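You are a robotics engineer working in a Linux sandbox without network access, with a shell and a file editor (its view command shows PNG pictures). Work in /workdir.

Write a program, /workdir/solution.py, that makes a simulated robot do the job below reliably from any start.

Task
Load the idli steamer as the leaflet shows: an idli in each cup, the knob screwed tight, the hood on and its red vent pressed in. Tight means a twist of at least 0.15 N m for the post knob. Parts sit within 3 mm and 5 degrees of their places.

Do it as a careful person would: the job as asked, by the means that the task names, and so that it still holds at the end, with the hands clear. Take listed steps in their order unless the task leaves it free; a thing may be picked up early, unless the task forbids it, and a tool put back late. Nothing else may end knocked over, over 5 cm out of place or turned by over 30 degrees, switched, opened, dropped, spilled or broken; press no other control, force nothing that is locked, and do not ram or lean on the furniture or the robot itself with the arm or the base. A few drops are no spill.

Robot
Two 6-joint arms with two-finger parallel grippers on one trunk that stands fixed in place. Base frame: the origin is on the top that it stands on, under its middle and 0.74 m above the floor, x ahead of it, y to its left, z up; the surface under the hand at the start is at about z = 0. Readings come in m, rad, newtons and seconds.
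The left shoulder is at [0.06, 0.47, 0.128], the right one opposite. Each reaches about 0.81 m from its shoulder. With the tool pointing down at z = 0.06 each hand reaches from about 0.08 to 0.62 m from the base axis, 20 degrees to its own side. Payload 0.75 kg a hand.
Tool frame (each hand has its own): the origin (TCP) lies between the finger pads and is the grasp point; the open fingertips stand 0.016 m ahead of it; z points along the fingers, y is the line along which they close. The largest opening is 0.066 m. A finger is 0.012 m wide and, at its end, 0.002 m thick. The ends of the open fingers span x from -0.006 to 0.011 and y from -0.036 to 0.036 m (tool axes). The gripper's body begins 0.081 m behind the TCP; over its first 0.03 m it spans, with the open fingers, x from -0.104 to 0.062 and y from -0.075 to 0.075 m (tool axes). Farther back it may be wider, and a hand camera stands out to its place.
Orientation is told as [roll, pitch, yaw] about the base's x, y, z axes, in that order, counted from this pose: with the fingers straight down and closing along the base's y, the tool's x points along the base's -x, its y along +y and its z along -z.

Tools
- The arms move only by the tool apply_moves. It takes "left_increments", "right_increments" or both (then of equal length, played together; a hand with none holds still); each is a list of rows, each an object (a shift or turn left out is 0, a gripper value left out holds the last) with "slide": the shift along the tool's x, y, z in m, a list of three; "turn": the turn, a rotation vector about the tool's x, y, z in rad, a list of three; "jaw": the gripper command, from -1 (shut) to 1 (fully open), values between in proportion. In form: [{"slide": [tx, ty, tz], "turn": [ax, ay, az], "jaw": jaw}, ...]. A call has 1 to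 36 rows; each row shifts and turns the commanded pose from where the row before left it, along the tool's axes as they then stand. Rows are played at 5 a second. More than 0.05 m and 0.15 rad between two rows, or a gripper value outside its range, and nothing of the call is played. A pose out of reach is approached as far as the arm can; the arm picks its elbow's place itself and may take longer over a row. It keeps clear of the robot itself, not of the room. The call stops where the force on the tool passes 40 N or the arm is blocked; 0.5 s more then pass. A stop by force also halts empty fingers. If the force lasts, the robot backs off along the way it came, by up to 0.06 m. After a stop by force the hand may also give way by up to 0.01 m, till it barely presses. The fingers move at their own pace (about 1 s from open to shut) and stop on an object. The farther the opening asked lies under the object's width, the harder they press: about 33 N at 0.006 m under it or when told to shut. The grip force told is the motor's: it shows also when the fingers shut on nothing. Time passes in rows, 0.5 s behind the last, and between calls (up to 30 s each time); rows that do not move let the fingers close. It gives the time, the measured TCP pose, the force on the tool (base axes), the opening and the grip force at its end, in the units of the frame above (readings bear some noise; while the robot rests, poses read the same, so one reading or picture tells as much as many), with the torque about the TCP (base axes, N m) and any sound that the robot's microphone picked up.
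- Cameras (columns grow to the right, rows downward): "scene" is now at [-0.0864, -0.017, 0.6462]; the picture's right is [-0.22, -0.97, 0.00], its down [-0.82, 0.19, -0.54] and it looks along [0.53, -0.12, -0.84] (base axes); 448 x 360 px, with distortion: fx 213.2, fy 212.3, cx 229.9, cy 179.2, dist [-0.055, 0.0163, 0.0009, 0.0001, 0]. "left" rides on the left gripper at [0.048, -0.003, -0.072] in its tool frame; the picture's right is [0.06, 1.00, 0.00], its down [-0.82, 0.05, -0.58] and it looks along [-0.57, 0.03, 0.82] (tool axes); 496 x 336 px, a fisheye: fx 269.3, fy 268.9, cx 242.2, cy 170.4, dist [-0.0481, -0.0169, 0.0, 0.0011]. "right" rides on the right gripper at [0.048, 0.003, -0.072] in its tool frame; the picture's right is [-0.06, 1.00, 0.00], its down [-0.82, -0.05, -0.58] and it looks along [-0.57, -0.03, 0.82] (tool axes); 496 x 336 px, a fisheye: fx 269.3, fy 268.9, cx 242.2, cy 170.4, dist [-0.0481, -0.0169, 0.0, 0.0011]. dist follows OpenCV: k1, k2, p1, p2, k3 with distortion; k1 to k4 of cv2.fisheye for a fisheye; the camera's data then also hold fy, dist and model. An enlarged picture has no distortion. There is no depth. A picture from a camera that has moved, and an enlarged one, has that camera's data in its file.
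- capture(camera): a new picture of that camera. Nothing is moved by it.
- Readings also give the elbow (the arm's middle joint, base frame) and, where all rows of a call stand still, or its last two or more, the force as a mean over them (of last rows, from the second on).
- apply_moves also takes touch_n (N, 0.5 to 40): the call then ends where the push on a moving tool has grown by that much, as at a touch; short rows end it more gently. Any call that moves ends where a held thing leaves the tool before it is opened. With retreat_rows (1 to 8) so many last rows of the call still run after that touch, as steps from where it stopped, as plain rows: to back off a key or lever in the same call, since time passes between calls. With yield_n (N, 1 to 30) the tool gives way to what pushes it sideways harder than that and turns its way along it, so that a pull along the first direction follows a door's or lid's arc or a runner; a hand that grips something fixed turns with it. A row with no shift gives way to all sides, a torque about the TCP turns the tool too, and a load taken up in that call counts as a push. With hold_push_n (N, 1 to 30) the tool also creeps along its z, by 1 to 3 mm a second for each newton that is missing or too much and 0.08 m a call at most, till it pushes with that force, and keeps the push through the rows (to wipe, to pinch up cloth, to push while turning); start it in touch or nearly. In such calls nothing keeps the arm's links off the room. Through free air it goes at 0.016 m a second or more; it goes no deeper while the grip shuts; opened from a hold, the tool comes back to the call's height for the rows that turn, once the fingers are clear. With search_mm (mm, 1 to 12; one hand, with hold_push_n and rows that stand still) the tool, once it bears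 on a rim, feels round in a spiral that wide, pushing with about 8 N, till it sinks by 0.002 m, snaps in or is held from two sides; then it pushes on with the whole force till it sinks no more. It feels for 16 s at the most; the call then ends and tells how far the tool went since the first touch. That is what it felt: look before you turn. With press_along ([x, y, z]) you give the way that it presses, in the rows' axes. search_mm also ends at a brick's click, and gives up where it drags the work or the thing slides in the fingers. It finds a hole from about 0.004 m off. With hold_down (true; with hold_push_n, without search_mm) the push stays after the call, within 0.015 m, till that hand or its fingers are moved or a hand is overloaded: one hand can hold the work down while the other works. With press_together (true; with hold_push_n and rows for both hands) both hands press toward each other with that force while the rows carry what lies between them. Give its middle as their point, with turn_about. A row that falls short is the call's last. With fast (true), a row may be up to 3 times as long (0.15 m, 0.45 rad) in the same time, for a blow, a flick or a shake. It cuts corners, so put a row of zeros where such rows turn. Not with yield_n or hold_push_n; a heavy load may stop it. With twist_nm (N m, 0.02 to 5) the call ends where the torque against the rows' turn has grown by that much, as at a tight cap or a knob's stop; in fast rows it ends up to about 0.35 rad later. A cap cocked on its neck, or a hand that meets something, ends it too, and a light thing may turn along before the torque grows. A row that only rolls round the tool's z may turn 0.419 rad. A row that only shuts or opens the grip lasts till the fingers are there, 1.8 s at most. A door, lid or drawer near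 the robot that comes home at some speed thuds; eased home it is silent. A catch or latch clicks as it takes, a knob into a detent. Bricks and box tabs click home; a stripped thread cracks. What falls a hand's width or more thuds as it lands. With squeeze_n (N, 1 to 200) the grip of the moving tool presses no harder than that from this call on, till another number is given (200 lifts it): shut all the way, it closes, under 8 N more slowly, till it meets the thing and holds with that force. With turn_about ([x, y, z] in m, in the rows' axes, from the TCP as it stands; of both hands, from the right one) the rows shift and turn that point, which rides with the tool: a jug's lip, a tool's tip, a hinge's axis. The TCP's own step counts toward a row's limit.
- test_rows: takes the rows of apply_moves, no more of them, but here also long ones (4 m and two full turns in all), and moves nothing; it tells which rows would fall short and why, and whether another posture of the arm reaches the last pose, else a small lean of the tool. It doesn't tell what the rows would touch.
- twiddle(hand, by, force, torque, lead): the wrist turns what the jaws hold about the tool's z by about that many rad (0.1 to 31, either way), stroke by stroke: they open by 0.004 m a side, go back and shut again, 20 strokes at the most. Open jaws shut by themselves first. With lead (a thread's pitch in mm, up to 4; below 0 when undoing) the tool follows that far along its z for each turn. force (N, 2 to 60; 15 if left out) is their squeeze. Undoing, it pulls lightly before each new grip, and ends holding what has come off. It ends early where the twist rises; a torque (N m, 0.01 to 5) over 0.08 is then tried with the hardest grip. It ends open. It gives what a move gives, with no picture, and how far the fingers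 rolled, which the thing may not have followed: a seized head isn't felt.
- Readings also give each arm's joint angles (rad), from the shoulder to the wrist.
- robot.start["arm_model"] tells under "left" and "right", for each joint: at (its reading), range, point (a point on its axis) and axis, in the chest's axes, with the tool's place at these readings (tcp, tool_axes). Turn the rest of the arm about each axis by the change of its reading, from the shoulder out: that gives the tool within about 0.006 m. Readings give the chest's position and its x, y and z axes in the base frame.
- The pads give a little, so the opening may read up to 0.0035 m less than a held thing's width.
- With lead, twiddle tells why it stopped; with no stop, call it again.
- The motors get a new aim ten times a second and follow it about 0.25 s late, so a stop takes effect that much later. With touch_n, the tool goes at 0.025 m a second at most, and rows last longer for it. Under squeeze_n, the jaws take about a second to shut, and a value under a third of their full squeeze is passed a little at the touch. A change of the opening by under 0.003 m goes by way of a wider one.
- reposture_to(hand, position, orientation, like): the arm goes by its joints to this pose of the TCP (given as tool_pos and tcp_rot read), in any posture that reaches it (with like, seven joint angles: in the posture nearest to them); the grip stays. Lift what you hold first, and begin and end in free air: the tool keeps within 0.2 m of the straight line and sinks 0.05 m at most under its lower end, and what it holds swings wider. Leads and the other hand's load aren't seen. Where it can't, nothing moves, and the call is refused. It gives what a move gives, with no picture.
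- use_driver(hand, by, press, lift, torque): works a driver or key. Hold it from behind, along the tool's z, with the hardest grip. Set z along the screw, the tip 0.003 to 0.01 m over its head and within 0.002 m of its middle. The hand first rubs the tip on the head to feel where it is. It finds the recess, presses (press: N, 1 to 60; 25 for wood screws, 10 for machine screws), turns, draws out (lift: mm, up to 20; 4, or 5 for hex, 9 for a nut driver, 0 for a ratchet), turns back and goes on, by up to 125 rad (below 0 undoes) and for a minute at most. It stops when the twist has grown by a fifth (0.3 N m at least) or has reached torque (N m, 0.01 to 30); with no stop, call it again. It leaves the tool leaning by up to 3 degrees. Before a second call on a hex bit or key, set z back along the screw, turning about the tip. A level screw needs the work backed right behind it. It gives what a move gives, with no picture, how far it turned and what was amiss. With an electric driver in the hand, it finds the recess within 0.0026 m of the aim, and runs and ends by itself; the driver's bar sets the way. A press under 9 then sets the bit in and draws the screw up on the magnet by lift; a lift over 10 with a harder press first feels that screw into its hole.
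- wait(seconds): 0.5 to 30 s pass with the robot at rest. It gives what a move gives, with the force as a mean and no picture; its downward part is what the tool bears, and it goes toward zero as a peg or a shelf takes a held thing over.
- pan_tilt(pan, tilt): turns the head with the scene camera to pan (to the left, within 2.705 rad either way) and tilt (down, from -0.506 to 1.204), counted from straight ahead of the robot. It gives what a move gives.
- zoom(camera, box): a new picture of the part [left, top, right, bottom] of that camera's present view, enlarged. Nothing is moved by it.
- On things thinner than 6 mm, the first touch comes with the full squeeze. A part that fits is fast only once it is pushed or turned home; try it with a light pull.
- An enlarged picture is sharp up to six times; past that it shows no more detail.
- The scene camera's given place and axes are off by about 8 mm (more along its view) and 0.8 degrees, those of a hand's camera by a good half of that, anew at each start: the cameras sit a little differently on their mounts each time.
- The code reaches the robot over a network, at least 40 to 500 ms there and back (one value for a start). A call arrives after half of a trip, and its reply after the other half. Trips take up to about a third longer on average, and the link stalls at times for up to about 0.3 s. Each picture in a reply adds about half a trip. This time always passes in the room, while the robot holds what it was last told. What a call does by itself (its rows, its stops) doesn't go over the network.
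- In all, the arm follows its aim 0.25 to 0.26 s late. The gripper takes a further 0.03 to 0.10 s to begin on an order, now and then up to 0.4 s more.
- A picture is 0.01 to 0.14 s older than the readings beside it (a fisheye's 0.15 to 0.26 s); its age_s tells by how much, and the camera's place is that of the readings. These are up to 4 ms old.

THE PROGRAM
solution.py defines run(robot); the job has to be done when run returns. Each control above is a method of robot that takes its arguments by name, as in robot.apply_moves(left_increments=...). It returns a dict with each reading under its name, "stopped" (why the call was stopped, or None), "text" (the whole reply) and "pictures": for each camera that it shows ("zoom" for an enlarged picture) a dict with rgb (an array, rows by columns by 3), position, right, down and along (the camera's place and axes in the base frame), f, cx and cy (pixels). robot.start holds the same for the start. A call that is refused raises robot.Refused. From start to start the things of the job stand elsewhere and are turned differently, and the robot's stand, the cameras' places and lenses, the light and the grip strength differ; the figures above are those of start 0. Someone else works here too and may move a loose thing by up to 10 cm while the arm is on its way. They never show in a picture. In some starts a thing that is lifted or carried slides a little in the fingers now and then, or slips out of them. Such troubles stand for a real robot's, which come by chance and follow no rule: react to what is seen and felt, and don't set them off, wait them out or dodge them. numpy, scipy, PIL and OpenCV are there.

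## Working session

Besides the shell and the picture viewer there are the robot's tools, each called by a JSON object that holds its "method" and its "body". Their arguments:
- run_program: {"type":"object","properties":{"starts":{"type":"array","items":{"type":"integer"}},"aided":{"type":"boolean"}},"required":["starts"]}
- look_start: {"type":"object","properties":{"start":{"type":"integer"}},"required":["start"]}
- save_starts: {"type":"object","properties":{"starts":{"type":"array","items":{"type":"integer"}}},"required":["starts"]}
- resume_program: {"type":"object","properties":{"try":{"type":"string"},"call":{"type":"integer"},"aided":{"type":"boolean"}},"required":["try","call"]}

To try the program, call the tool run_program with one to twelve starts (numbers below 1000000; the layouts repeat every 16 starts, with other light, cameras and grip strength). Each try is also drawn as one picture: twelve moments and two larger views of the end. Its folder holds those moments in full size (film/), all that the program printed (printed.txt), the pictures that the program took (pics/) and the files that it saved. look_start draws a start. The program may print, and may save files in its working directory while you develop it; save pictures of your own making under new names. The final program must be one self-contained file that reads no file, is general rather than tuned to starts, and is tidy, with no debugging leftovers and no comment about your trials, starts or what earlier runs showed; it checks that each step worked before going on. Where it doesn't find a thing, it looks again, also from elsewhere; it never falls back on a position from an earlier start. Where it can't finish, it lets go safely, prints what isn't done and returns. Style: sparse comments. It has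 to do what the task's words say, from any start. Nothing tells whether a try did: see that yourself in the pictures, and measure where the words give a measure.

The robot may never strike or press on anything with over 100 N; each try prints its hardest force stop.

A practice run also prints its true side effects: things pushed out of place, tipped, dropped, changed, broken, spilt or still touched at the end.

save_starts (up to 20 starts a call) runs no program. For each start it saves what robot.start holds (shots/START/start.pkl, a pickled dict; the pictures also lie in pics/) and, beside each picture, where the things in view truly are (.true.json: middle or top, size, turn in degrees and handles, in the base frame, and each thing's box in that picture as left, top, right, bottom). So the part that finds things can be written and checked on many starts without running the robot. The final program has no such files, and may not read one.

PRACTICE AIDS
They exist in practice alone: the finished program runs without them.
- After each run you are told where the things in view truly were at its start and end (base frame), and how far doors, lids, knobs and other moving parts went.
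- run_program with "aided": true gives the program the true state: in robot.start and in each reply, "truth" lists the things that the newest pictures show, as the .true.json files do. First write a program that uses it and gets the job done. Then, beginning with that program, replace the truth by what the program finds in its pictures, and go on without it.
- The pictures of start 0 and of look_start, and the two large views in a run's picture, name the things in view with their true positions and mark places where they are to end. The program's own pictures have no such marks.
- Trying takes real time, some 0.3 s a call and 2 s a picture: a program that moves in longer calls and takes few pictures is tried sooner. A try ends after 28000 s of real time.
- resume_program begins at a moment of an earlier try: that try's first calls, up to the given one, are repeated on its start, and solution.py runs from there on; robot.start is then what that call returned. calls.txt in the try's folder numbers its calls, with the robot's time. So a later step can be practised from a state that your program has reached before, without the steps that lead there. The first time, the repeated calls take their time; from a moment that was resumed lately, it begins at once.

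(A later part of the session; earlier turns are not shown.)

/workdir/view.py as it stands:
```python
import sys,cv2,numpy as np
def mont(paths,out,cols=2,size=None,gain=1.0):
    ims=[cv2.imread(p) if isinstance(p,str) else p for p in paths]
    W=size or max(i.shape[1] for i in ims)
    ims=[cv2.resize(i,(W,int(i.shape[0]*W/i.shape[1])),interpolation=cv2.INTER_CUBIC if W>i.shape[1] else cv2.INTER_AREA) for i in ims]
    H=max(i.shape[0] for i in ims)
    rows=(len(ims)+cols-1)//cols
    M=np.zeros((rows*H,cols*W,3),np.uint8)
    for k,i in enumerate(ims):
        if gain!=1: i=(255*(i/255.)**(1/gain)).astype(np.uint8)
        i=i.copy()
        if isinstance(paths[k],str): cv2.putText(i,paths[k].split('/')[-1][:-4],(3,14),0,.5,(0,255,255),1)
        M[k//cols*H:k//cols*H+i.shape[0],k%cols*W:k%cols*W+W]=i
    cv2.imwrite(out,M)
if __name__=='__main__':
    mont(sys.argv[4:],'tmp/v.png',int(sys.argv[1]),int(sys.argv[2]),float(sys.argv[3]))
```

View /workdir/tmp/v.png

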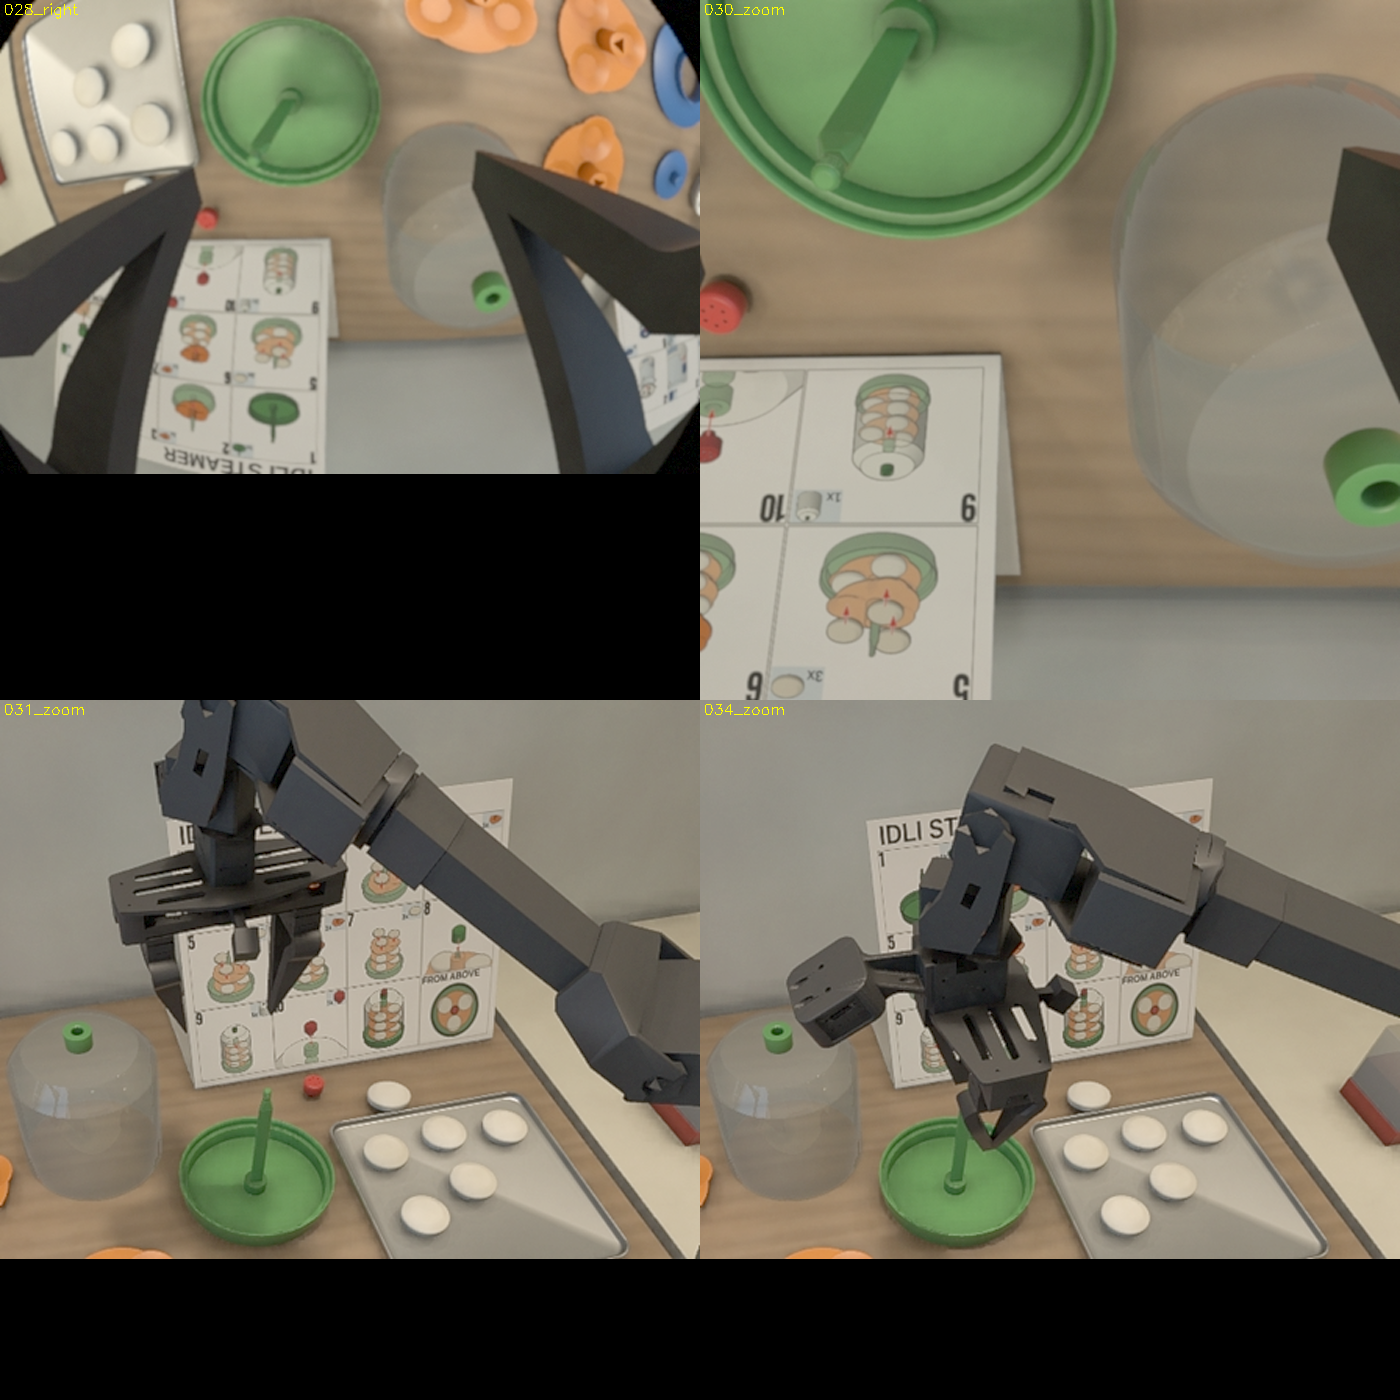

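```bash
mkdir -p /workdir/dev && cd /workdir && cat > dev/kin.py <<'E'
import numpy as np, time, pickle, cv2
from scipy.spatial.transform import Rotation as Rot
DOWN = np.diag([-1., 1, -1])
FL = np.array([[0, 0, 1.], [0, 1, 0], [-1, 0, 0]])
def rx(a): c, s = np.cos(a), np.sin(a); return np.array([[1, 0, 0], [0, c, -s], [0, s, c]])
def ry(a): c, s = np.cos(a), np.sin(a); return np.array([[c, 0, s], [0, 1, 0], [-s, 0, c]])
def rz(a): c, s = np.cos(a), np.sin(a); return np.array([[c, -s, 0], [s, c, 0], [0, 0, 1]])
def wrap(a): return (a + np.pi) % (2 * np.pi) - np.pi
def SH(h): return np.array([.06, .47 if h == 'left' else -.47, .128])
LO = np.array([-3.05, -1.81, .035, -3.05, -1.83, -3.05]); HI = np.array([3.05, 1.22, 3.1, 3.05, 2.19, 3.05])
def fk(h, q, L=.1997):
    A = rz(q[0]) @ ry(q[1]); e = SH(h) + A @ [.06, 0, .3]
    B = A @ ry(q[2] - np.pi / 2); w = e + B @ [.3, 0, 0]
    C = B @ rx(q[3]) @ ry(q[4]) @ rx(q[5])
    return w + C @ [L, 0, 0], C @ FL
def ik(h, p, R):
    w = p - R[:, 2] * .1997 - SH(h)
    q0 = np.arctan2(w[1], w[0]); r = np.hypot(w[0], w[1]); d = np.hypot(r, w[2]); a = np.hypot(.06, .3)
    if d >= a + .3: return None
    el = np.arctan2(w[2], r) + np.arccos((a * a + d * d - .09) / (2 * a * d))
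    q1 = np.arctan2(.3, .06) - el
    pit = -np.arctan2(w[2] - a * np.sin(el), r - a * np.cos(el))
    M = (rz(q0) @ ry(pit)).T @ R @ FL.T
    return np.array([q0, q1, pit - q1 + np.pi / 2, np.arctan2(M[1, 0], -M[2, 0]), np.arccos(np.clip(M[0, 0], -1, 1)), np.arctan2(M[0, 1], M[0, 2])])
def jq(r, h):
    q = np.array(r[h + '_joint angles'])[[0, 1, 3, 4, 5, 6]]
    return q * ([-1, 1, 1, -1, 1, -1] if h == 'left' else 1)
def pose(r, h): return np.array(r[h + '_tool_pos']), Rot.from_euler('xyz', r[h + '_tcp_rot']).as_matrix() @ DOWN
def ori(yaw, tilt=0, side=0): return rz(yaw) @ ry(-tilt) @ rx(side) @ DOWN
def unori(R):
    y, p, r = Rot.from_matrix(R @ DOWN).as_euler('ZYX'); return np.array([y, -p, r])
D = np.radians
class Arm:
    def __init__(s, robot, h, log):
        s.r, s.h, s.log = robot, h, log
        s.p, s.R = pose(robot.start, h); s.last = robot.start
    def rows(s, poses):
        out = []; p, R = s.p, s.R
        for p2, R2 in poses:
            out.append({'slide': (R.T @ (p2 - p)).tolist(), 'turn': Rot.from_matrix(R.T @ R2).as_rotvec().tolist()}); p, R = p2, R2
        return out
    def send(s, rows, poses, **k):
        for i in range(0, len(rows), 36):
            r = s.r.apply_moves(**{s.h + '_increments': rows[i:i + 36]}, **k); s.last = r
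            if r['stopped']:
                print('STOP', r['stopped']); s.p, s.R = pose(r, s.h); break
        else:
            if poses: s.p, s.R = poses[-1]
        s.log.append(('move', s.h, s.p, s.R, {a: b for a, b in r.items() if a != 'pictures'}))
        return r
    def go(s, p, R, v=.035, hold=1, **k):
        p = np.array(p, float); a, b = unori(s.R), unori(R)
        for x, pp in ((a, s.p), (b, p)):
            az = np.arctan2(*(pp - SH(s.h))[1::-1]); x[0] = az + wrap(x[0] - az)
        n = int(np.ceil(1.571 * max(np.linalg.norm(p - s.p) / v, np.abs(b - a).sum() / .14))) or 1
        u = .5 - .5 * np.cos(np.pi * np.arange(1, n + 1) / n)
        poses = [(s.p + t * (p - s.p), ori(*(a + t * (b - a)))) for t in u] + [(p, R)] * hold
        return s.send(s.rows(poses), poses, **k)
    def jaw(s, j, **k): return s.send([{'jaw': j}, {}], [], **k)
class Rec:
    def __init__(s, robot):
        s.r = robot; s.log = []; s.n = 0
        s.L, s.R = Arm(robot, 'left', s.log), Arm(robot, 'right', s.log)
    def pic(s, cam, box=None, tag=''):
        r = s.r.capture(camera=cam) if box is None else s.r.zoom(camera=cam, box=[int(b) for b in box])
        P = r['pictures'][cam if box is None else 'zoom']
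        s.log.append(('pic', cam, tag, P, {h: {a: b for a, b in x.last.items() if a != 'pictures'} for h, x in (('left', s.L), ('right', s.R))}, r.get('truth')))
        return P
    def save(s): pickle.dump(s.log, open('log.pkl', 'wb'))
E
cat > dev/e1.py <<'E'
def run(robot):
    c = Rec(robot); rng = np.random.default_rng(1)
    tr = {}
    for t in robot.start['truth']: tr.setdefault(t['name'], []).append(np.array(t['centre']))
    c.log.append(('truth', robot.start['truth']))
    dish = tr['steamer dish'][0]
    c.R.go([.25, -.5, .25], ori(0))
    if robot.start['left_tool_pos'][1] < .3: c.L.go([.3, .42, .28], ori(0))
    c.pic('scene', tag='scene')
    for u in range(130, 360, 100):
        for v in (100, 180): c.pic('scene', [u, v, u + 112, v + 90], tag='scene')
    for h, A, n in (('right', c.R, 44), ('left', c.L, 16)):
        k = 0
        while k < n:
            tgt = np.array([dish[0] + rng.uniform(-.14, .03), dish[1] + (rng.uniform(-.25, .15) if h == 'right' else rng.uniform(.15, .35)), 0])
            az = np.arctan2(*(tgt - SH(h))[1::-1])
            R = ori(az + rng.uniform(-1, 1) * (2.4 if k % 3 == 0 else .9), D(rng.uniform(-30, 45)), D(rng.uniform(-10, 10)))
            look = R @ [-.3, 0, .95]
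            z = rng.uniform(.22, .32)
            p = tgt - look / -look[2] * z
            q = ik(h, p, R)
            if q is None or (q < LO + .15).any() or (q > HI - .15).any() or q[4] < .3 or q[2] < .6 or abs(q[3]) > 1.5 or p[0] > dish[0] + .06 or p[0] < .12 or np.hypot(*(p - SH(h))[:2]) < .2: continue
            k += 1
            A.go(p, R, hold=3)
            c.pic(h, tag='cal')
        if h == 'right': A.go([.25, -.5, .25], ori(0))
    c.save()
E
cat dev/kin.py dev/e1.py > solution.py
cd dev && python3 -c "
from kin import *
for s in (0,2):
  d=pickle.load(open(f'../shots/{s}/start.pkl','rb'))
  for h in ('left','right'):
    q=jq(d,h); p,R=pose(d,h); p2,R2=fk(h,q); print(p-p2,Rot.from_matrix(R.T@R2).as_rotvec(),(ik(h,p,R)-q).round(4))
"
```

```text
[-5.76687834e-04  7.36246464e-05 -2.05764077e-04] [-2.24131915e-05  4.03172793e-04  1.60030944e-04] [ 0.0002 -0.0021  0.003  -0.     -0.0014  0.0001]
[-2.31598012e-04  4.59679554e-05  1.85180268e-04] [ 0.00061911  0.00039434 -0.00099566] [-0.0002 -0.0008  0.0002  0.0006  0.0002  0.001 ]
[-3.03447850e-04  3.09776167e-05  1.12205163e-03] [-0.00154548  0.00257944  0.00077148] [-0.0011 -0.0031  0.0018  0.0018 -0.0012 -0.0011]
[-3.60388101e-04 -8.89497040e-05 -3.40147088e-04] [-0.0009179   0.00069835  0.00103727] [ 0.0012 -0.0013  0.0025 -0.0011 -0.0012 -0.    ]
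```

{"method": "run_program", "body": {"starts": [0,6], "aided": true}}

```text
start 0: the program ran to its end; ended at 315 s after 131 calls; force stops 0; side effects: none; picture: runs/005_start0/film.png
truly, at the start (base frame, m): steamer dish middle [0.4, -0.222, 0.079], turned -95.0 degrees; idli mould middle [0.279, -0.04, 0.021], turned -90.0 degrees; idli middle [0.307, -0.391, 0.015], turned -17.0 degrees; idli middle [0.185, -0.346, 0.013], turned -63.0 degrees; idli middle [0.496, -0.427, 0.013], turned 153.0 degrees; idli mould middle [0.3, 0.117, 0.021], turned -55.0 degrees; idli middle [0.119, -0.229, 0.011], turned -82.0 degrees; idli middle [0.34, -0.465, 0.015], turned -90.0 degrees; idli middle [0.41, -0.541, 0.015], turned 166.0 degrees; idli mould middle [0.469, 0.123, 0.021], turned -97.0 degrees; idli middle [0.405, -0.385, 0.015], turned 92.0 degrees; idli middle [0.418, -0.465, 0.015], turned -90.0 degrees; idli middle [0.028, -0.307, 0.011], turned -42.0 degrees; steamer hood middle [0.51, -0.05, 0.088], turned -90.0 degrees; post knob middle [0.249, -0.161, 0.011], turned 43.0 degrees; steam vent middle [0.534, -0.34, 0.012], turned -64.0 degrees
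truly, at the end (base frame, m): steamer dish middle [0.4, -0.222, 0.079], turned -95.0 degrees; idli mould middle [0.279, -0.04, 0.021], turned -90.0 degrees; idli middle [0.307, -0.391, 0.015], turned -17.0 degrees; idli middle [0.185, -0.346, 0.013], turned -63.0 degrees; idli middle [0.496, -0.427, 0.013], turned 153.0 degrees; idli mould middle [0.3, 0.117, 0.021], turned -55.0 degrees; idli middle [0.119, -0.229, 0.011], turned -82.0 degrees; idli middle [0.34, -0.465, 0.015], turned -90.0 degrees; idli middle [0.41, -0.541, 0.015], turned 166.0 degrees; idli mould middle [0.469, 0.123, 0.021], turned -97.0 degrees; idli middle [0.405, -0.385, 0.015], turned 92.0 degrees; idli middle [0.418, -0.465, 0.015], turned -90.0 degrees; idli middle [0.028, -0.307, 0.011], turned -42.0 degrees; steamer hood middle [0.51, -0.05, 0.088], turned -90.0 degrees; post knob middle [0.249, -0.161, 0.011], turned 43.0 degrees; steam vent middle [0.534, -0.34, 0.012], turned -64.0 degrees

start 6: the program ran to its end; ended at 336 s after 136 calls; force stops 0; side effects: none; picture: runs/005_start6/film.png
truly, at the start (base frame, m): steamer dish middle [0.325, -0.11, 0.079], turned -90.0 degrees; idli mould middle [0.229, 0.06, 0.021], turned -90.0 degrees; idli middle [0.308, -0.277, 0.015], turned 50.0 degrees; idli middle [0.084, -0.164, 0.011], turned 148.0 degrees; idli middle [0.014, -0.262, 0.011], turned -161.0 degrees; idli mould middle [0.25, 0.217, 0.021], turned -55.0 degrees; idli middle [0.459, -0.258, 0.011], turned 5.0 degrees; idli middle [0.29, -0.365, 0.015], turned -90.0 degrees; idli middle [0.393, -0.442, 0.015], turned -118.0 degrees; idli mould middle [0.42, 0.244, 0.021], turned -102.0 degrees; idli middle [0.445, -0.35, 0.013],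 turned -29.0 degrees; idli middle [0.135, -0.305, 0.013], turned 71.0 degrees; idli middle [0.472, -0.108, 0.011], turned 14.0 degrees; steamer hood middle [0.46, 0.05, 0.088], turned -90.0 degrees; post knob middle [0.076, -0.071, 0.011], turned -108.0 degrees; steam vent middle [0.155, -0.077, 0.012], turned -151.0 degrees
truly, at the end (base frame, m): steamer dish middle [0.325, -0.11, 0.079], turned -90.0 degrees; idli mould middle [0.229, 0.06, 0.021], turned -90.0 degrees; idli middle [0.308, -0.277, 0.015], turned 50.0 degrees; idli middle [0.084, -0.164, 0.011], turned 148.0 degrees; idli middle [0.014, -0.262, 0.011], turned -161.0 degrees; idli mould middle [0.25, 0.217, 0.021], turned -55.0 degrees; idli middle [0.459, -0.258, 0.011], turned 5.0 degrees; idli middle [0.29, -0.365, 0.015], turned -90.0 degrees; idli middle [0.393, -0.442, 0.015], turned -118.0 degrees; idli mould middle [0.42, 0.244, 0.021], turned -102.0 degrees; idli middle [0.445, -0.35, 0.013], turned -29.0 degrees; idli middle [0.135, -0.305, 0.013], turned 71.0 degrees; idli middle [0.472, -0.108, 0.011], turned 14.0 degrees; steamer hood middle [0.46, 0.05, 0.088], turned -90.0 degrees; post knob middle [0.076, -0.071, 0.011], turned -108.0 degrees; steam vent middle [0.155, -0.077, 0.012], turned -151.0 degrees
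```

```bash
cd /workdir; ls runs; tail -5 runs/005*/printed.txt runs/006*/printed.txt
```

```text
002_start1
003_start0
004_start0
005_start0
005_start6tail: option used in invalid context -- 5
```

```bash
cd /workdir && cat > dev/cam.py <<'E'
import numpy as np, cv2
from scipy.spatial.transform import Rotation as Rot
class Cam:
    def __init__(s, P, pos=None, M=None):
        s.P = P; s.f = P['f']; s.fy = P.get('fy', P['f']); s.c = np.array([P['cx'], P['cy']]); s.model = P.get('model'); s.k = np.array(P.get('dist', []))
        M0 = np.array([P['right'], P['down'], P['along']]).T
        u, _, v = np.linalg.svd(M0)
        s.pos = np.array(P['position']) if pos is None else pos; s.M = u @ v if M is None else M
        s.rgb = P['rgb']; s.h, s.w = s.rgb.shape[:2]
    def moved(s, d):
        return Cam(s.P, s.pos + d[:3], Rot.from_rotvec(d[3:6]).as_matrix() @ s.M)
    def px(s, X): return s.pxc((np.asarray(X) - s.pos) @ s.M)
    def pxc(s, C):
        if s.model == 'fisheye':
            r = np.hypot(C[..., 0], C[..., 1]) + 1e-12; t = np.minimum(np.arctan2(r, C[..., 2]), 1.45); t2 = t * t; k = s.k
            xy = C[..., :2] * (t * (1 + t2 * (k[0] + t2 * (k[1] + t2 * (k[2] + t2 * k[3])))) / r)[..., None]
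        else:
            xy = C[..., :2] / np.maximum(C[..., 2:], 1e-4)
            if s.model == 'radial':
                k = s.k; x, y = xy[..., 0], xy[..., 1]; r2 = x * x + y * y; g = 1 + r2 * (k[0] + r2 * (k[1] + r2 * k[4]))
                xy = np.stack([x * g + 2 * k[2] * x * y + k[3] * (r2 + 2 * x * x), y * g + k[2] * (r2 + 2 * y * y) + 2 * k[3] * x * y], -1)
        return xy * [s.f, s.fy] + s.c
    def rayc(s, uv):
        xy = (np.asarray(uv, float) - s.c) / [s.f, s.fy]
        if s.model == 'fisheye':
            r = np.hypot(xy[..., 0], xy[..., 1]) + 1e-12; t = r.copy(); k = s.k
            for _ in range(20): t2 = np.minimum(t, 1.45) ** 2; t = r / (1 + t2 * (k[0] + t2 * (k[1] + t2 * (k[2] + t2 * k[3]))))
            return np.concatenate([xy * (np.sin(t) / r)[..., None], np.cos(t)[..., None]], -1)
        C = np.concatenate([xy, np.ones_like(xy[..., :1])], -1)
        if s.model == 'radial':
            for _ in range(15): C[..., :2] += xy - (s.pxc(C) - s.c) / [s.f, s.fy]
        return C / np.linalg.norm(C, axis=-1, keepdims=True)
    def ray(s, uv): return s.rayc(uv) @ s.M.T
    def at(s, uv, z):
        d = s.ray(uv); return s.pos + d * ((z - s.pos[2]) / d[..., 2])[..., None]
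E
cat > dev/a1.py <<'E'
import sys; sys.path.insert(0,'/workdir/dev'); sys.path.insert(0,'/workdir')
from kin import *; from cam import *; from view import mont
log=pickle.load(open(sys.argv[1]+'/log.pkl','rb'))
truth=log[0][1]
ims=[]
for e in [e for e in log if e[0]=='pic' and e[2]=='cal'][::5][:12]:
    c=Cam(e[3]); im=c.rgb[...,::-1].copy()
    for t in truth:
        X=np.array(t['centre'])
        if t['name']=='steamer dish': X[2]=.155
        if t['name']=='steamer hood': X[2]=.17
        if t['name']=='idli mould': X[2]=.042
        u=c.px(X); cv2.circle(im,tuple(int(a) for a in u),3,(255,0,255),-1)
    ims.append(im)
mont(ims,'/workdir/tmp/v.png',4,440,1.3)
E
python3 dev/a1.py runs/005_start0
```

```text
(no output)
```

View /workdir/tmp/v.png

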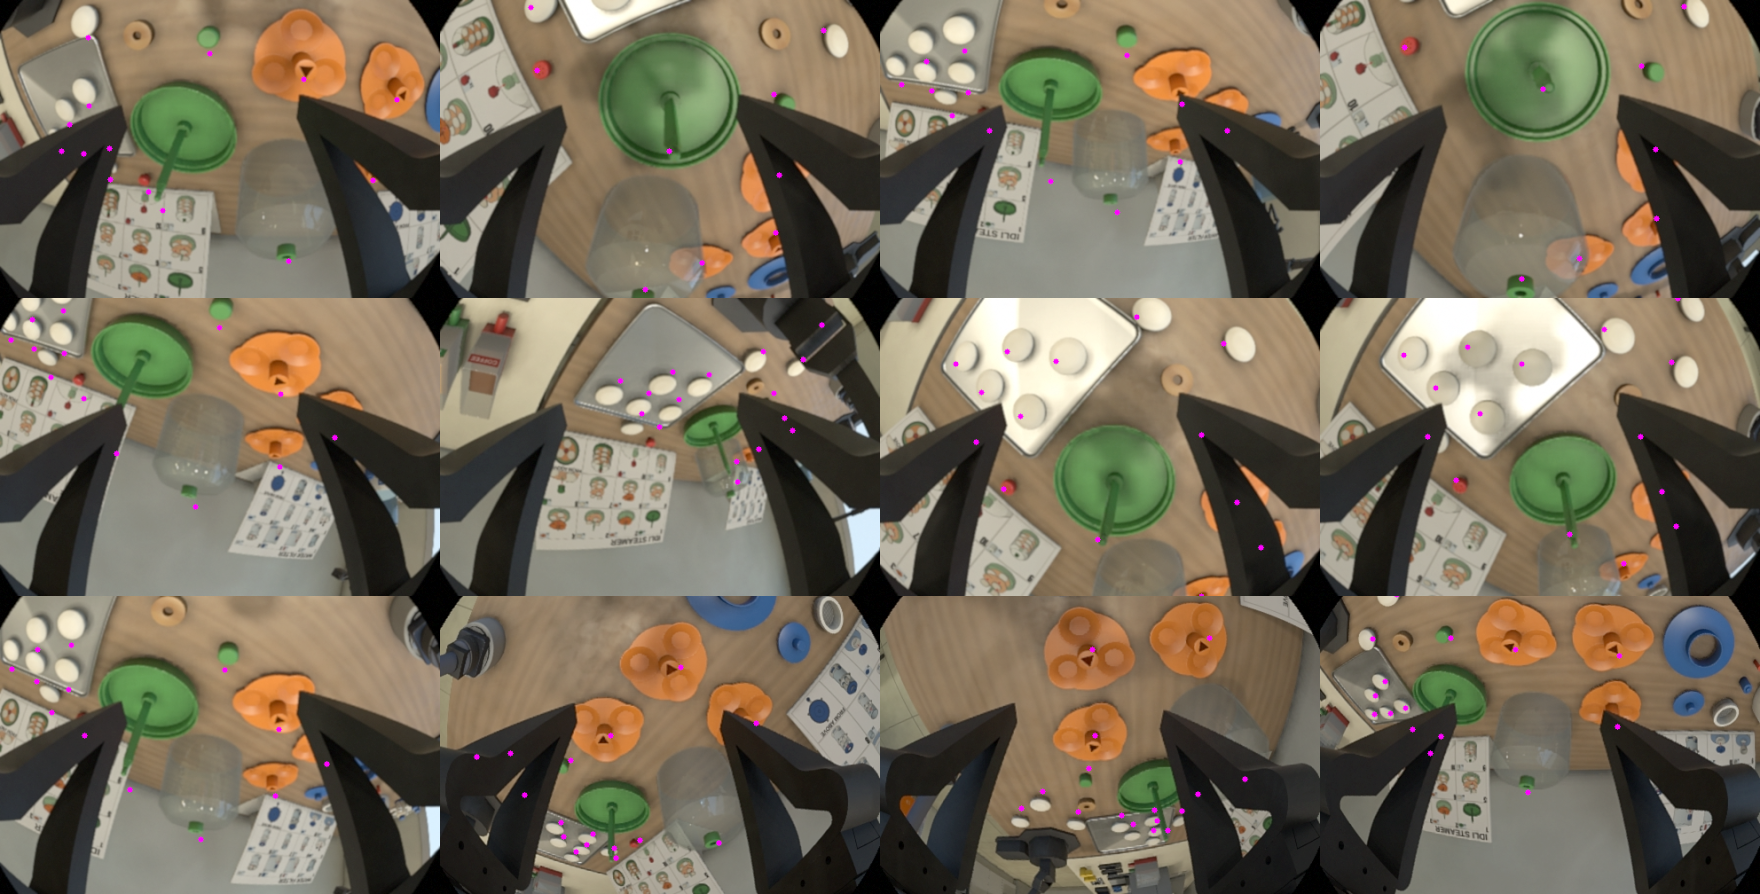

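```bash
cd /workdir && cat > dev/a2.py <<'E'
import sys; sys.path.insert(0,'/workdir/dev'); sys.path.insert(0,'/workdir')
from kin import *; from cam import *; from view import mont
import json
from scipy.optimize import least_squares
def load(p):
    P=json.load(open(p+'.json')); P['rgb']=cv2.imread(p+'.png')[...,::-1]; return P
d='runs/003_start0/pics/'
dish,mould,hood,knob=[load(d+'00%d_zoom'%i) for i in (6,7,8,9)]
def U(x,y): return np.array([(x%896+.5)/2-.5,(y%720+.5)*358/720-.5])
obs=[(dish,U(476,97),[.4,-.222,.156]),(dish,U(641,65),[.534,-.34,.024]),(mould,U(1342,276),[.279,-.04,.042]),(hood,U(427,842),[.51,-.05,.176]),(knob,U(1135,980),[.249,-.161,.022]),(knob,U(1511,1358),[.119,-.229,.0113])]
def res(x): return np.concatenate([Cam(P).moved(x).px(X)-u for P,u,X in obs]+[x[:3]/.008*.7,x[3:]/.014*.7])
r=least_squares(res,np.zeros(6)); print(r.x.round(4),r.fun.round(1))
def rz_(P,u,c):
    C=Cam(P).moved(r.x); 
    return [(z,(np.linalg.norm(C.at(u,z/1000)[:2]-c)*1000).round(1)) for z in range(0,50,5)]
def onaxis(P,u,c):
    C=Cam(P).moved(r.x); d=C.ray(u); t=(np.array(c)-C.pos[:2])@d[:2]/(d[:2]@d[:2]); X=C.pos+t*d; return (np.linalg.norm(X[:2]-c)*1000).round(1),(X[2]*1000).round(1)
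c=[.4,-.222]
for n,u in [('rimL',(165,392)),('rimR',(713,403)),('collarL',(393,415)),('collarR',(472,420)),('taperL',(446,165)),('taperR',(494,168)),('studL',(461,115)),('studR',(490,117)),('stud base',(473,132))]: print(n,onaxis(dish,U(*u),c))
for n,u in [('rim near',(450,613)),('rim far',(430,191)),('floor far',(430,263)),('ledge in far',(430,226)),('ledge out far',(430,216)),('foot near',(450,650)),('collar top near',(433,443)),('collar foot near',(433,469))]: print(n,rz_(dish,U(*u),c))
c=[.279,-.04]
for n,u in [('hubL',(1293,280)),('hubR',(1393,272))]: print(n,onaxis(mould,U(*u),c))
C=Cam(mould).moved(r.x)
for u in [(1336,243),(1312,298),(1378,288)]: X=C.at(U(*u),.042)[:2]-c; print('tri',X*1000,np.linalg.norm(X)*1000)
for n,u in [('plate far',(1350,151)),('plate near',(1210,490)),('plate near',(1545,425)),('hub foot',(1352,372)),('cup near',(1380,559)),('cup inner',(1370,367)),('floor near',(1382,517)),('floor inner',(1378,421)),('floor c',(1379,469)),('floor c',(1218,309)),('floor c',(1459,259))]: print(n,rz_(mould,U(*u),c)[:4])
c=[.51,-.05]
for n,u in [('kL',(379,846)),('kR',(476,840)),('hL',(405,843)),('hR',(448,842)),('topL',(238,910)),('topR',(627,885)),('shL',(193,975)),('shR',(693,940)),('botR',(706,1230))]: print(n,onaxis(hood,U(*u),c))
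E
python3 dev/a2.py | sed 's/np.float64//g'
```

```text
[-0.0162  0.002   0.0042  0.0009 -0.0236  0.0009] [-0.1 -0.8  1.   1.3  0.9  5.9  0.3 -2.6 -0.3 -1.8 -1.5 -1.9 -1.4  0.2
  0.4  0.  -1.2  0. ]
rimL ((87.8), (29.9))
rimR ((85.8), (55.5))
collarL ((13.1), (16.2))
collarR ((12.7), (18.5))
taperL ((5.9), (128.5))
taperR ((8.0), (129.5))
studL ((3.4), (148.2))
studR ((4.8), (148.6))
stud base ((0.6), (142.3))
rim near [(0, (66.4)), (5, (70.0)), (10, (73.6)), (15, (77.2)), (20, (80.8)), (25, (84.4)), (30, (88.0)), (35, (91.7)), (40, (95.3)), (45, (98.9))]
rim far [(0, (120.4)), (5, (115.3)), (10, (110.2)), (15, (105.1)), (20, (100.0)), (25, (95.0)), (30, (89.9)), (35, (84.8)), (40, (79.8)), (45, (74.7))]
floor far [(0, (85.1)), (5, (80.3)), (10, (75.5)), (15, (70.7)), (20, (65.9)), (25, (61.1)), (30, (56.3)), (35, (51.5)), (40, (46.7)), (45, (42.0))]
ledge in far [(0, (103.0)), (5, (98.1)), (10, (93.1)), (15, (88.2)), (20, (83.3)), (25, (78.3)), (30, (73.4)), (35, (68.4)), (40, (63.5)), (45, (58.6))]
ledge out far [(0, (108.0)), (5, (103.0)), (10, (98.0)), (15, (93.0)), (20, (88.0)), (25, (83.0)), (30, (78.1)), (35, (73.1)), (40, (68.1)), (45, (63.2))]
foot near [(0, (80.7)), (5, (84.2)), (10, (87.7)), (15, (91.2)), (20, (94.7)), (25, (98.2)), (30, (101.7)), (35, (105.2)), (40, (108.7)), (45, (112.3))]
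collar top near [(0, (3.8)), (5, (1.3)), (10, (5.0)), (15, (9.1)), (20, (13.3)), (25, (17.5)), (30, (21.7)), (35, (25.9)), (40, (30.1)), (45, (34.3))]
collar foot near [(0, (7.8)), (5, (11.8)), (10, (15.9)), (15, (20.0)), (20, (24.1)), (25, (28.2)), (30, (32.3)), (35, (36.4)), (40, (40.5)), (45, (44.6))]
hubL ((13.8), (50.6))
hubR ((14.3), (47.5))
tri [15.34451091 -0.54698701] 15.354257064528944
tri [-1.24511807  9.35693542] 9.43941520892549
tri [-2.25053577 -9.45789358] 9.721968024647651
plate far [(0, (76.5)), (5, (73.0)), (10, (69.5)), (15, (66.0))]
plate near [(0, (57.7)), (5, (59.1)), (10, (60.6)), (15, (62.2))]
plate near [(0, (60.6)), (5, (61.6)), (10, (62.8)), (15, (64.0))]
hub foot [(0, (3.2)), (5, (6.0)), (10, (8.9)), (15, (11.8))]
cup near [(0, (64.6)), (5, (67.0)), (10, (69.5)), (15, (71.9))]
cup inner [(0, (5.0)), (5, (6.8)), (10, (9.2)), (15, (11.8))]
floor near [(0, (51.7)), (5, (54.2)), (10, (56.7)), (15, (59.3))]
floor inner [(0, (21.1)), (5, (23.8)), (10, (26.6)), (15, (29.3))]
floor c [(0, (36.4)), (5, (39.0)), (10, (41.7)), (15, (44.3))]
floor c [(0, (45.9)), (5, (44.0)), (10, (42.2)), (15, (40.6))]
floor c [(0, (47.4)), (5, (45.2)), (10, (43.1)), (15, (41.1))]
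kL ((15.4), (174.9))
kR ((14.8), (173.0))
hL ((7.3), (174.7))
hR ((6.1), (173.2))
topL ((62.3), (161.7))
topR ((61.3), (153.6))
shL ((80.8), (142.1))
shR ((81.9), (132.3))
botR ((83.3), (-5.5))
```

```bash
cd /workdir && cat > dev/e2.py <<'E'
def run(robot):
    c = Rec(robot); A = c.R
    c.log.append(('truth', robot.start['truth']))
    c.L.go([.3, .42, .28], ori(0))
    CAM = np.array([.048, .003, -.072])
    def look(tag, X, dist, yaw, tilt, half, up=0, lift=True):
        R = ori(D(yaw), D(tilt)); d = R @ ry(D(up)) @ (-CAM / np.linalg.norm(CAM))
        p = np.array(X) - d * dist - R @ CAM
        print(tag, p.round(3), ik('right', p, R))
        if lift:
            A.go([A.p[0], A.p[1], max(A.p[2], .24)], A.R); A.go([p[0], p[1], max(p[2], .24)], R)
        A.go(p, R, hold=3)
        P = c.pic('right', tag=tag); u = Cam(P).px(X)
        for hf in half:
            v = np.clip(u, [hf, hf], [496 - hf, 336 - hf])
            c.pic('right', [v[0] - hf, v[1] - hf, v[0] + hf, v[1] + hf], tag=tag)
    look('idli', [.084, -.164, .011], .15, 100, 45, [75], up=5)
    look('idli', [.084, -.164, .011], .15, 100, 25, [75], lift=False)
    look('idli', [.084, -.164, .011], .15, 100, -30, [75], lift=False)
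    look('knob', [.076, -.071, .011], .14, 60, 35, [55])
    look('vent', [.155, -.077, .012], .15, 85, 45, [55], up=10)
    look('vent', [.155, -.077, .012], .13, 85, 0, [55], lift=False)
    look('mould', [.229, .06, .021], .19, 80, 35, [125, 55])
    look('mould', [.229, .06, .021], .19, 70, 0, [125, 55])
    look('post', [.325, -.11, .14], .14, 50, 50, [60])
    look('post', [.325, -.11, .14], .14, 0, 40, [60])
    look('post', [.325, -.11, .157], .14, 50, -30, [60, 120])
    look('dish', [.325, -.11, .04], .26, 50, 20, [130, 55])
    look('hood', [.46, .05, .165], .16, 55, 50, [55, 150])
    A.go([.25, -.22, .27], ori(D(50), D(20)))
    for j in (1, 0, -1):
        A.jaw(j); c.pic('right', tag='fing')
        x = (j + 1) * 50
        c.pic('right', [200 - x, 90, 284 - x, 174], tag='fing'); c.pic('right', [196 + x, 80, 280 + x, 164], tag='fing')
    A.jaw(1)
    A.go([.2, -.15, .3], ori(D(85), D(0)))
    robot.pan_tilt(pan=-.4, tilt=.8)
    u = Cam(c.pic('scene')).px(A.p + [0, 0, .04]); c.pic('scene', [u[0] - 60, u[1] - 48, u[0] + 60, u[1] + 48], tag='grip')
    A.go([.2, -.15, .3], ori(D(65), D(60)))
    u = Cam(c.pic('scene')).px(A.p - A.R[:, 2] * .05); c.pic('scene', [u[0] - 60, u[1] - 48, u[0] + 60, u[1] + 48], tag='grip')
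    c.save()
E
cat dev/kin.py dev/cam.py dev/e2.py > solution.py
```

```text
(no output)
```

{"method": "run_program", "body": {"starts": [6], "aided": true}}

```text
start 6: the program ran to its end; ended at 119 s after 86 calls; force stops 0; side effects: none; picture: runs/006_start6/film.png
truly, at the start (base frame, m): steamer dish middle [0.325, -0.11, 0.079], turned -90.0 degrees; idli mould middle [0.229, 0.06, 0.021], turned -90.0 degrees; idli middle [0.308, -0.277, 0.015], turned 50.0 degrees; idli middle [0.084, -0.164, 0.011], turned 148.0 degrees; idli middle [0.014, -0.262, 0.011], turned -161.0 degrees; idli mould middle [0.25, 0.217, 0.021], turned -55.0 degrees; idli middle [0.459, -0.258, 0.011], turned 5.0 degrees; idli middle [0.29, -0.365, 0.015], turned -90.0 degrees; idli middle [0.393, -0.442, 0.015], turned -118.0 degrees; idli mould middle [0.42, 0.244, 0.021], turned -102.0 degrees; idli middle [0.445, -0.35, 0.013], turned -29.0 degrees; idli middle [0.135, -0.305, 0.013], turned 71.0 degrees; idli middle [0.472, -0.108, 0.011], turned 14.0 degrees; steamer hood middle [0.46, 0.05, 0.088], turned -90.0 degrees; post knob middle [0.076, -0.071, 0.011], turned -108.0 degrees; steam vent middle [0.155, -0.077, 0.012], turned -151.0 degrees
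truly, at the end (base frame, m): steamer dish middle [0.325, -0.11, 0.079], turned -90.0 degrees; idli mould middle [0.229, 0.06, 0.021], turned -90.0 degrees; idli middle [0.308, -0.277, 0.015], turned 50.0 degrees; idli middle [0.084, -0.164, 0.011], turned 148.0 degrees; idli middle [0.014, -0.262, 0.011], turned -161.0 degrees; idli mould middle [0.25, 0.217, 0.021], turned -55.0 degrees; idli middle [0.459, -0.258, 0.011], turned 5.0 degrees; idli middle [0.29, -0.365, 0.015], turned -90.0 degrees; idli middle [0.393, -0.442, 0.015], turned -118.0 degrees; idli mould middle [0.42, 0.244, 0.021], turned -102.0 degrees; idli middle [0.445, -0.35, 0.013], turned -29.0 degrees; idli middle [0.135, -0.305, 0.013], turned 71.0 degrees; idli middle [0.472, -0.108, 0.011], turned 14.0 degrees; steamer hood middle [0.46, 0.05, 0.088], turned -90.0 degrees; post knob middle [0.076, -0.071, 0.011], turned -108.0 degrees; steam vent middle [0.155, -0.077, 0.012], turned -151.0 degrees
idli [ 0.092 -0.223  0.036] [ 1.08964984 -0.31762298  2.90058409  1.7997942   0.45858295 -2.32326729]
idli [ 0.091 -0.218  0.044] [ 1.30589665 -0.33771503  2.66544979  0.42600993  0.45012731 -0.79065119]
idli [ 0.083 -0.168  0.074] [ 1.55778066  0.28303633  1.81952505 -0.09337266  1.55507234 -0.16142467]
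knob [ 0.05  -0.113  0.03 ] [ 1.82788781  0.04909646  2.3990236  -1.09062038  0.47252435  1.72323047]
vent [ 0.148 -0.131  0.05 ] [ 1.20536727 -0.08689646  2.59256776  2.15023274  0.23417385 -2.36222747]
vent [ 0.151 -0.101  0.048] [ 1.328075    0.22679068  1.90270536  0.          1.01209661 -0.15545487]
mould [ 0.209 -0.034  0.059] [ 1.19118999  0.1881365   2.06567445  0.3939693   0.30918974 -0.54580568]
mould [0.206 0.007 0.107] [1.27393031 0.52971514 1.20810137 0.         1.40377614 0.05219983]
post [ 0.289 -0.149  0.146] [ 0.99801583 -0.23705671  2.36829736 -0.59848457  0.17082397  0.67250079]
post [ 0.274 -0.108  0.155] [ 1.33902608  0.11232149  1.83896876 -0.7613596   1.13560701  1.65397801]
post [ 0.321 -0.111  0.21 ] [0.92836888 0.79936143 0.46994637 0.04099187 2.3947928  0.07834411]
dish [ 0.231 -0.213  0.143] [ 1.0161582  -0.33491782  2.24827355 -0.06331945  0.88346214  0.17515478]
hood [ 0.416 -0.008  0.173] [ 0.89747835  0.29979114  1.59487619  0.12987324  0.37811448 -0.16096609]
```

```bash
cd /workdir && d=$(ls -d runs/* | tail -1); echo $d; z=($(ls $d/pics/*zoom.png)); echo ${#z[@]}; python3 view.py 4 480 1.4 ${z[@]:0:16}; cp tmp/v.png tmp/a.png; python3 view.py 4 480 1.6 ${z[@]:16}
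```

```text
runs/006_start6
26
```

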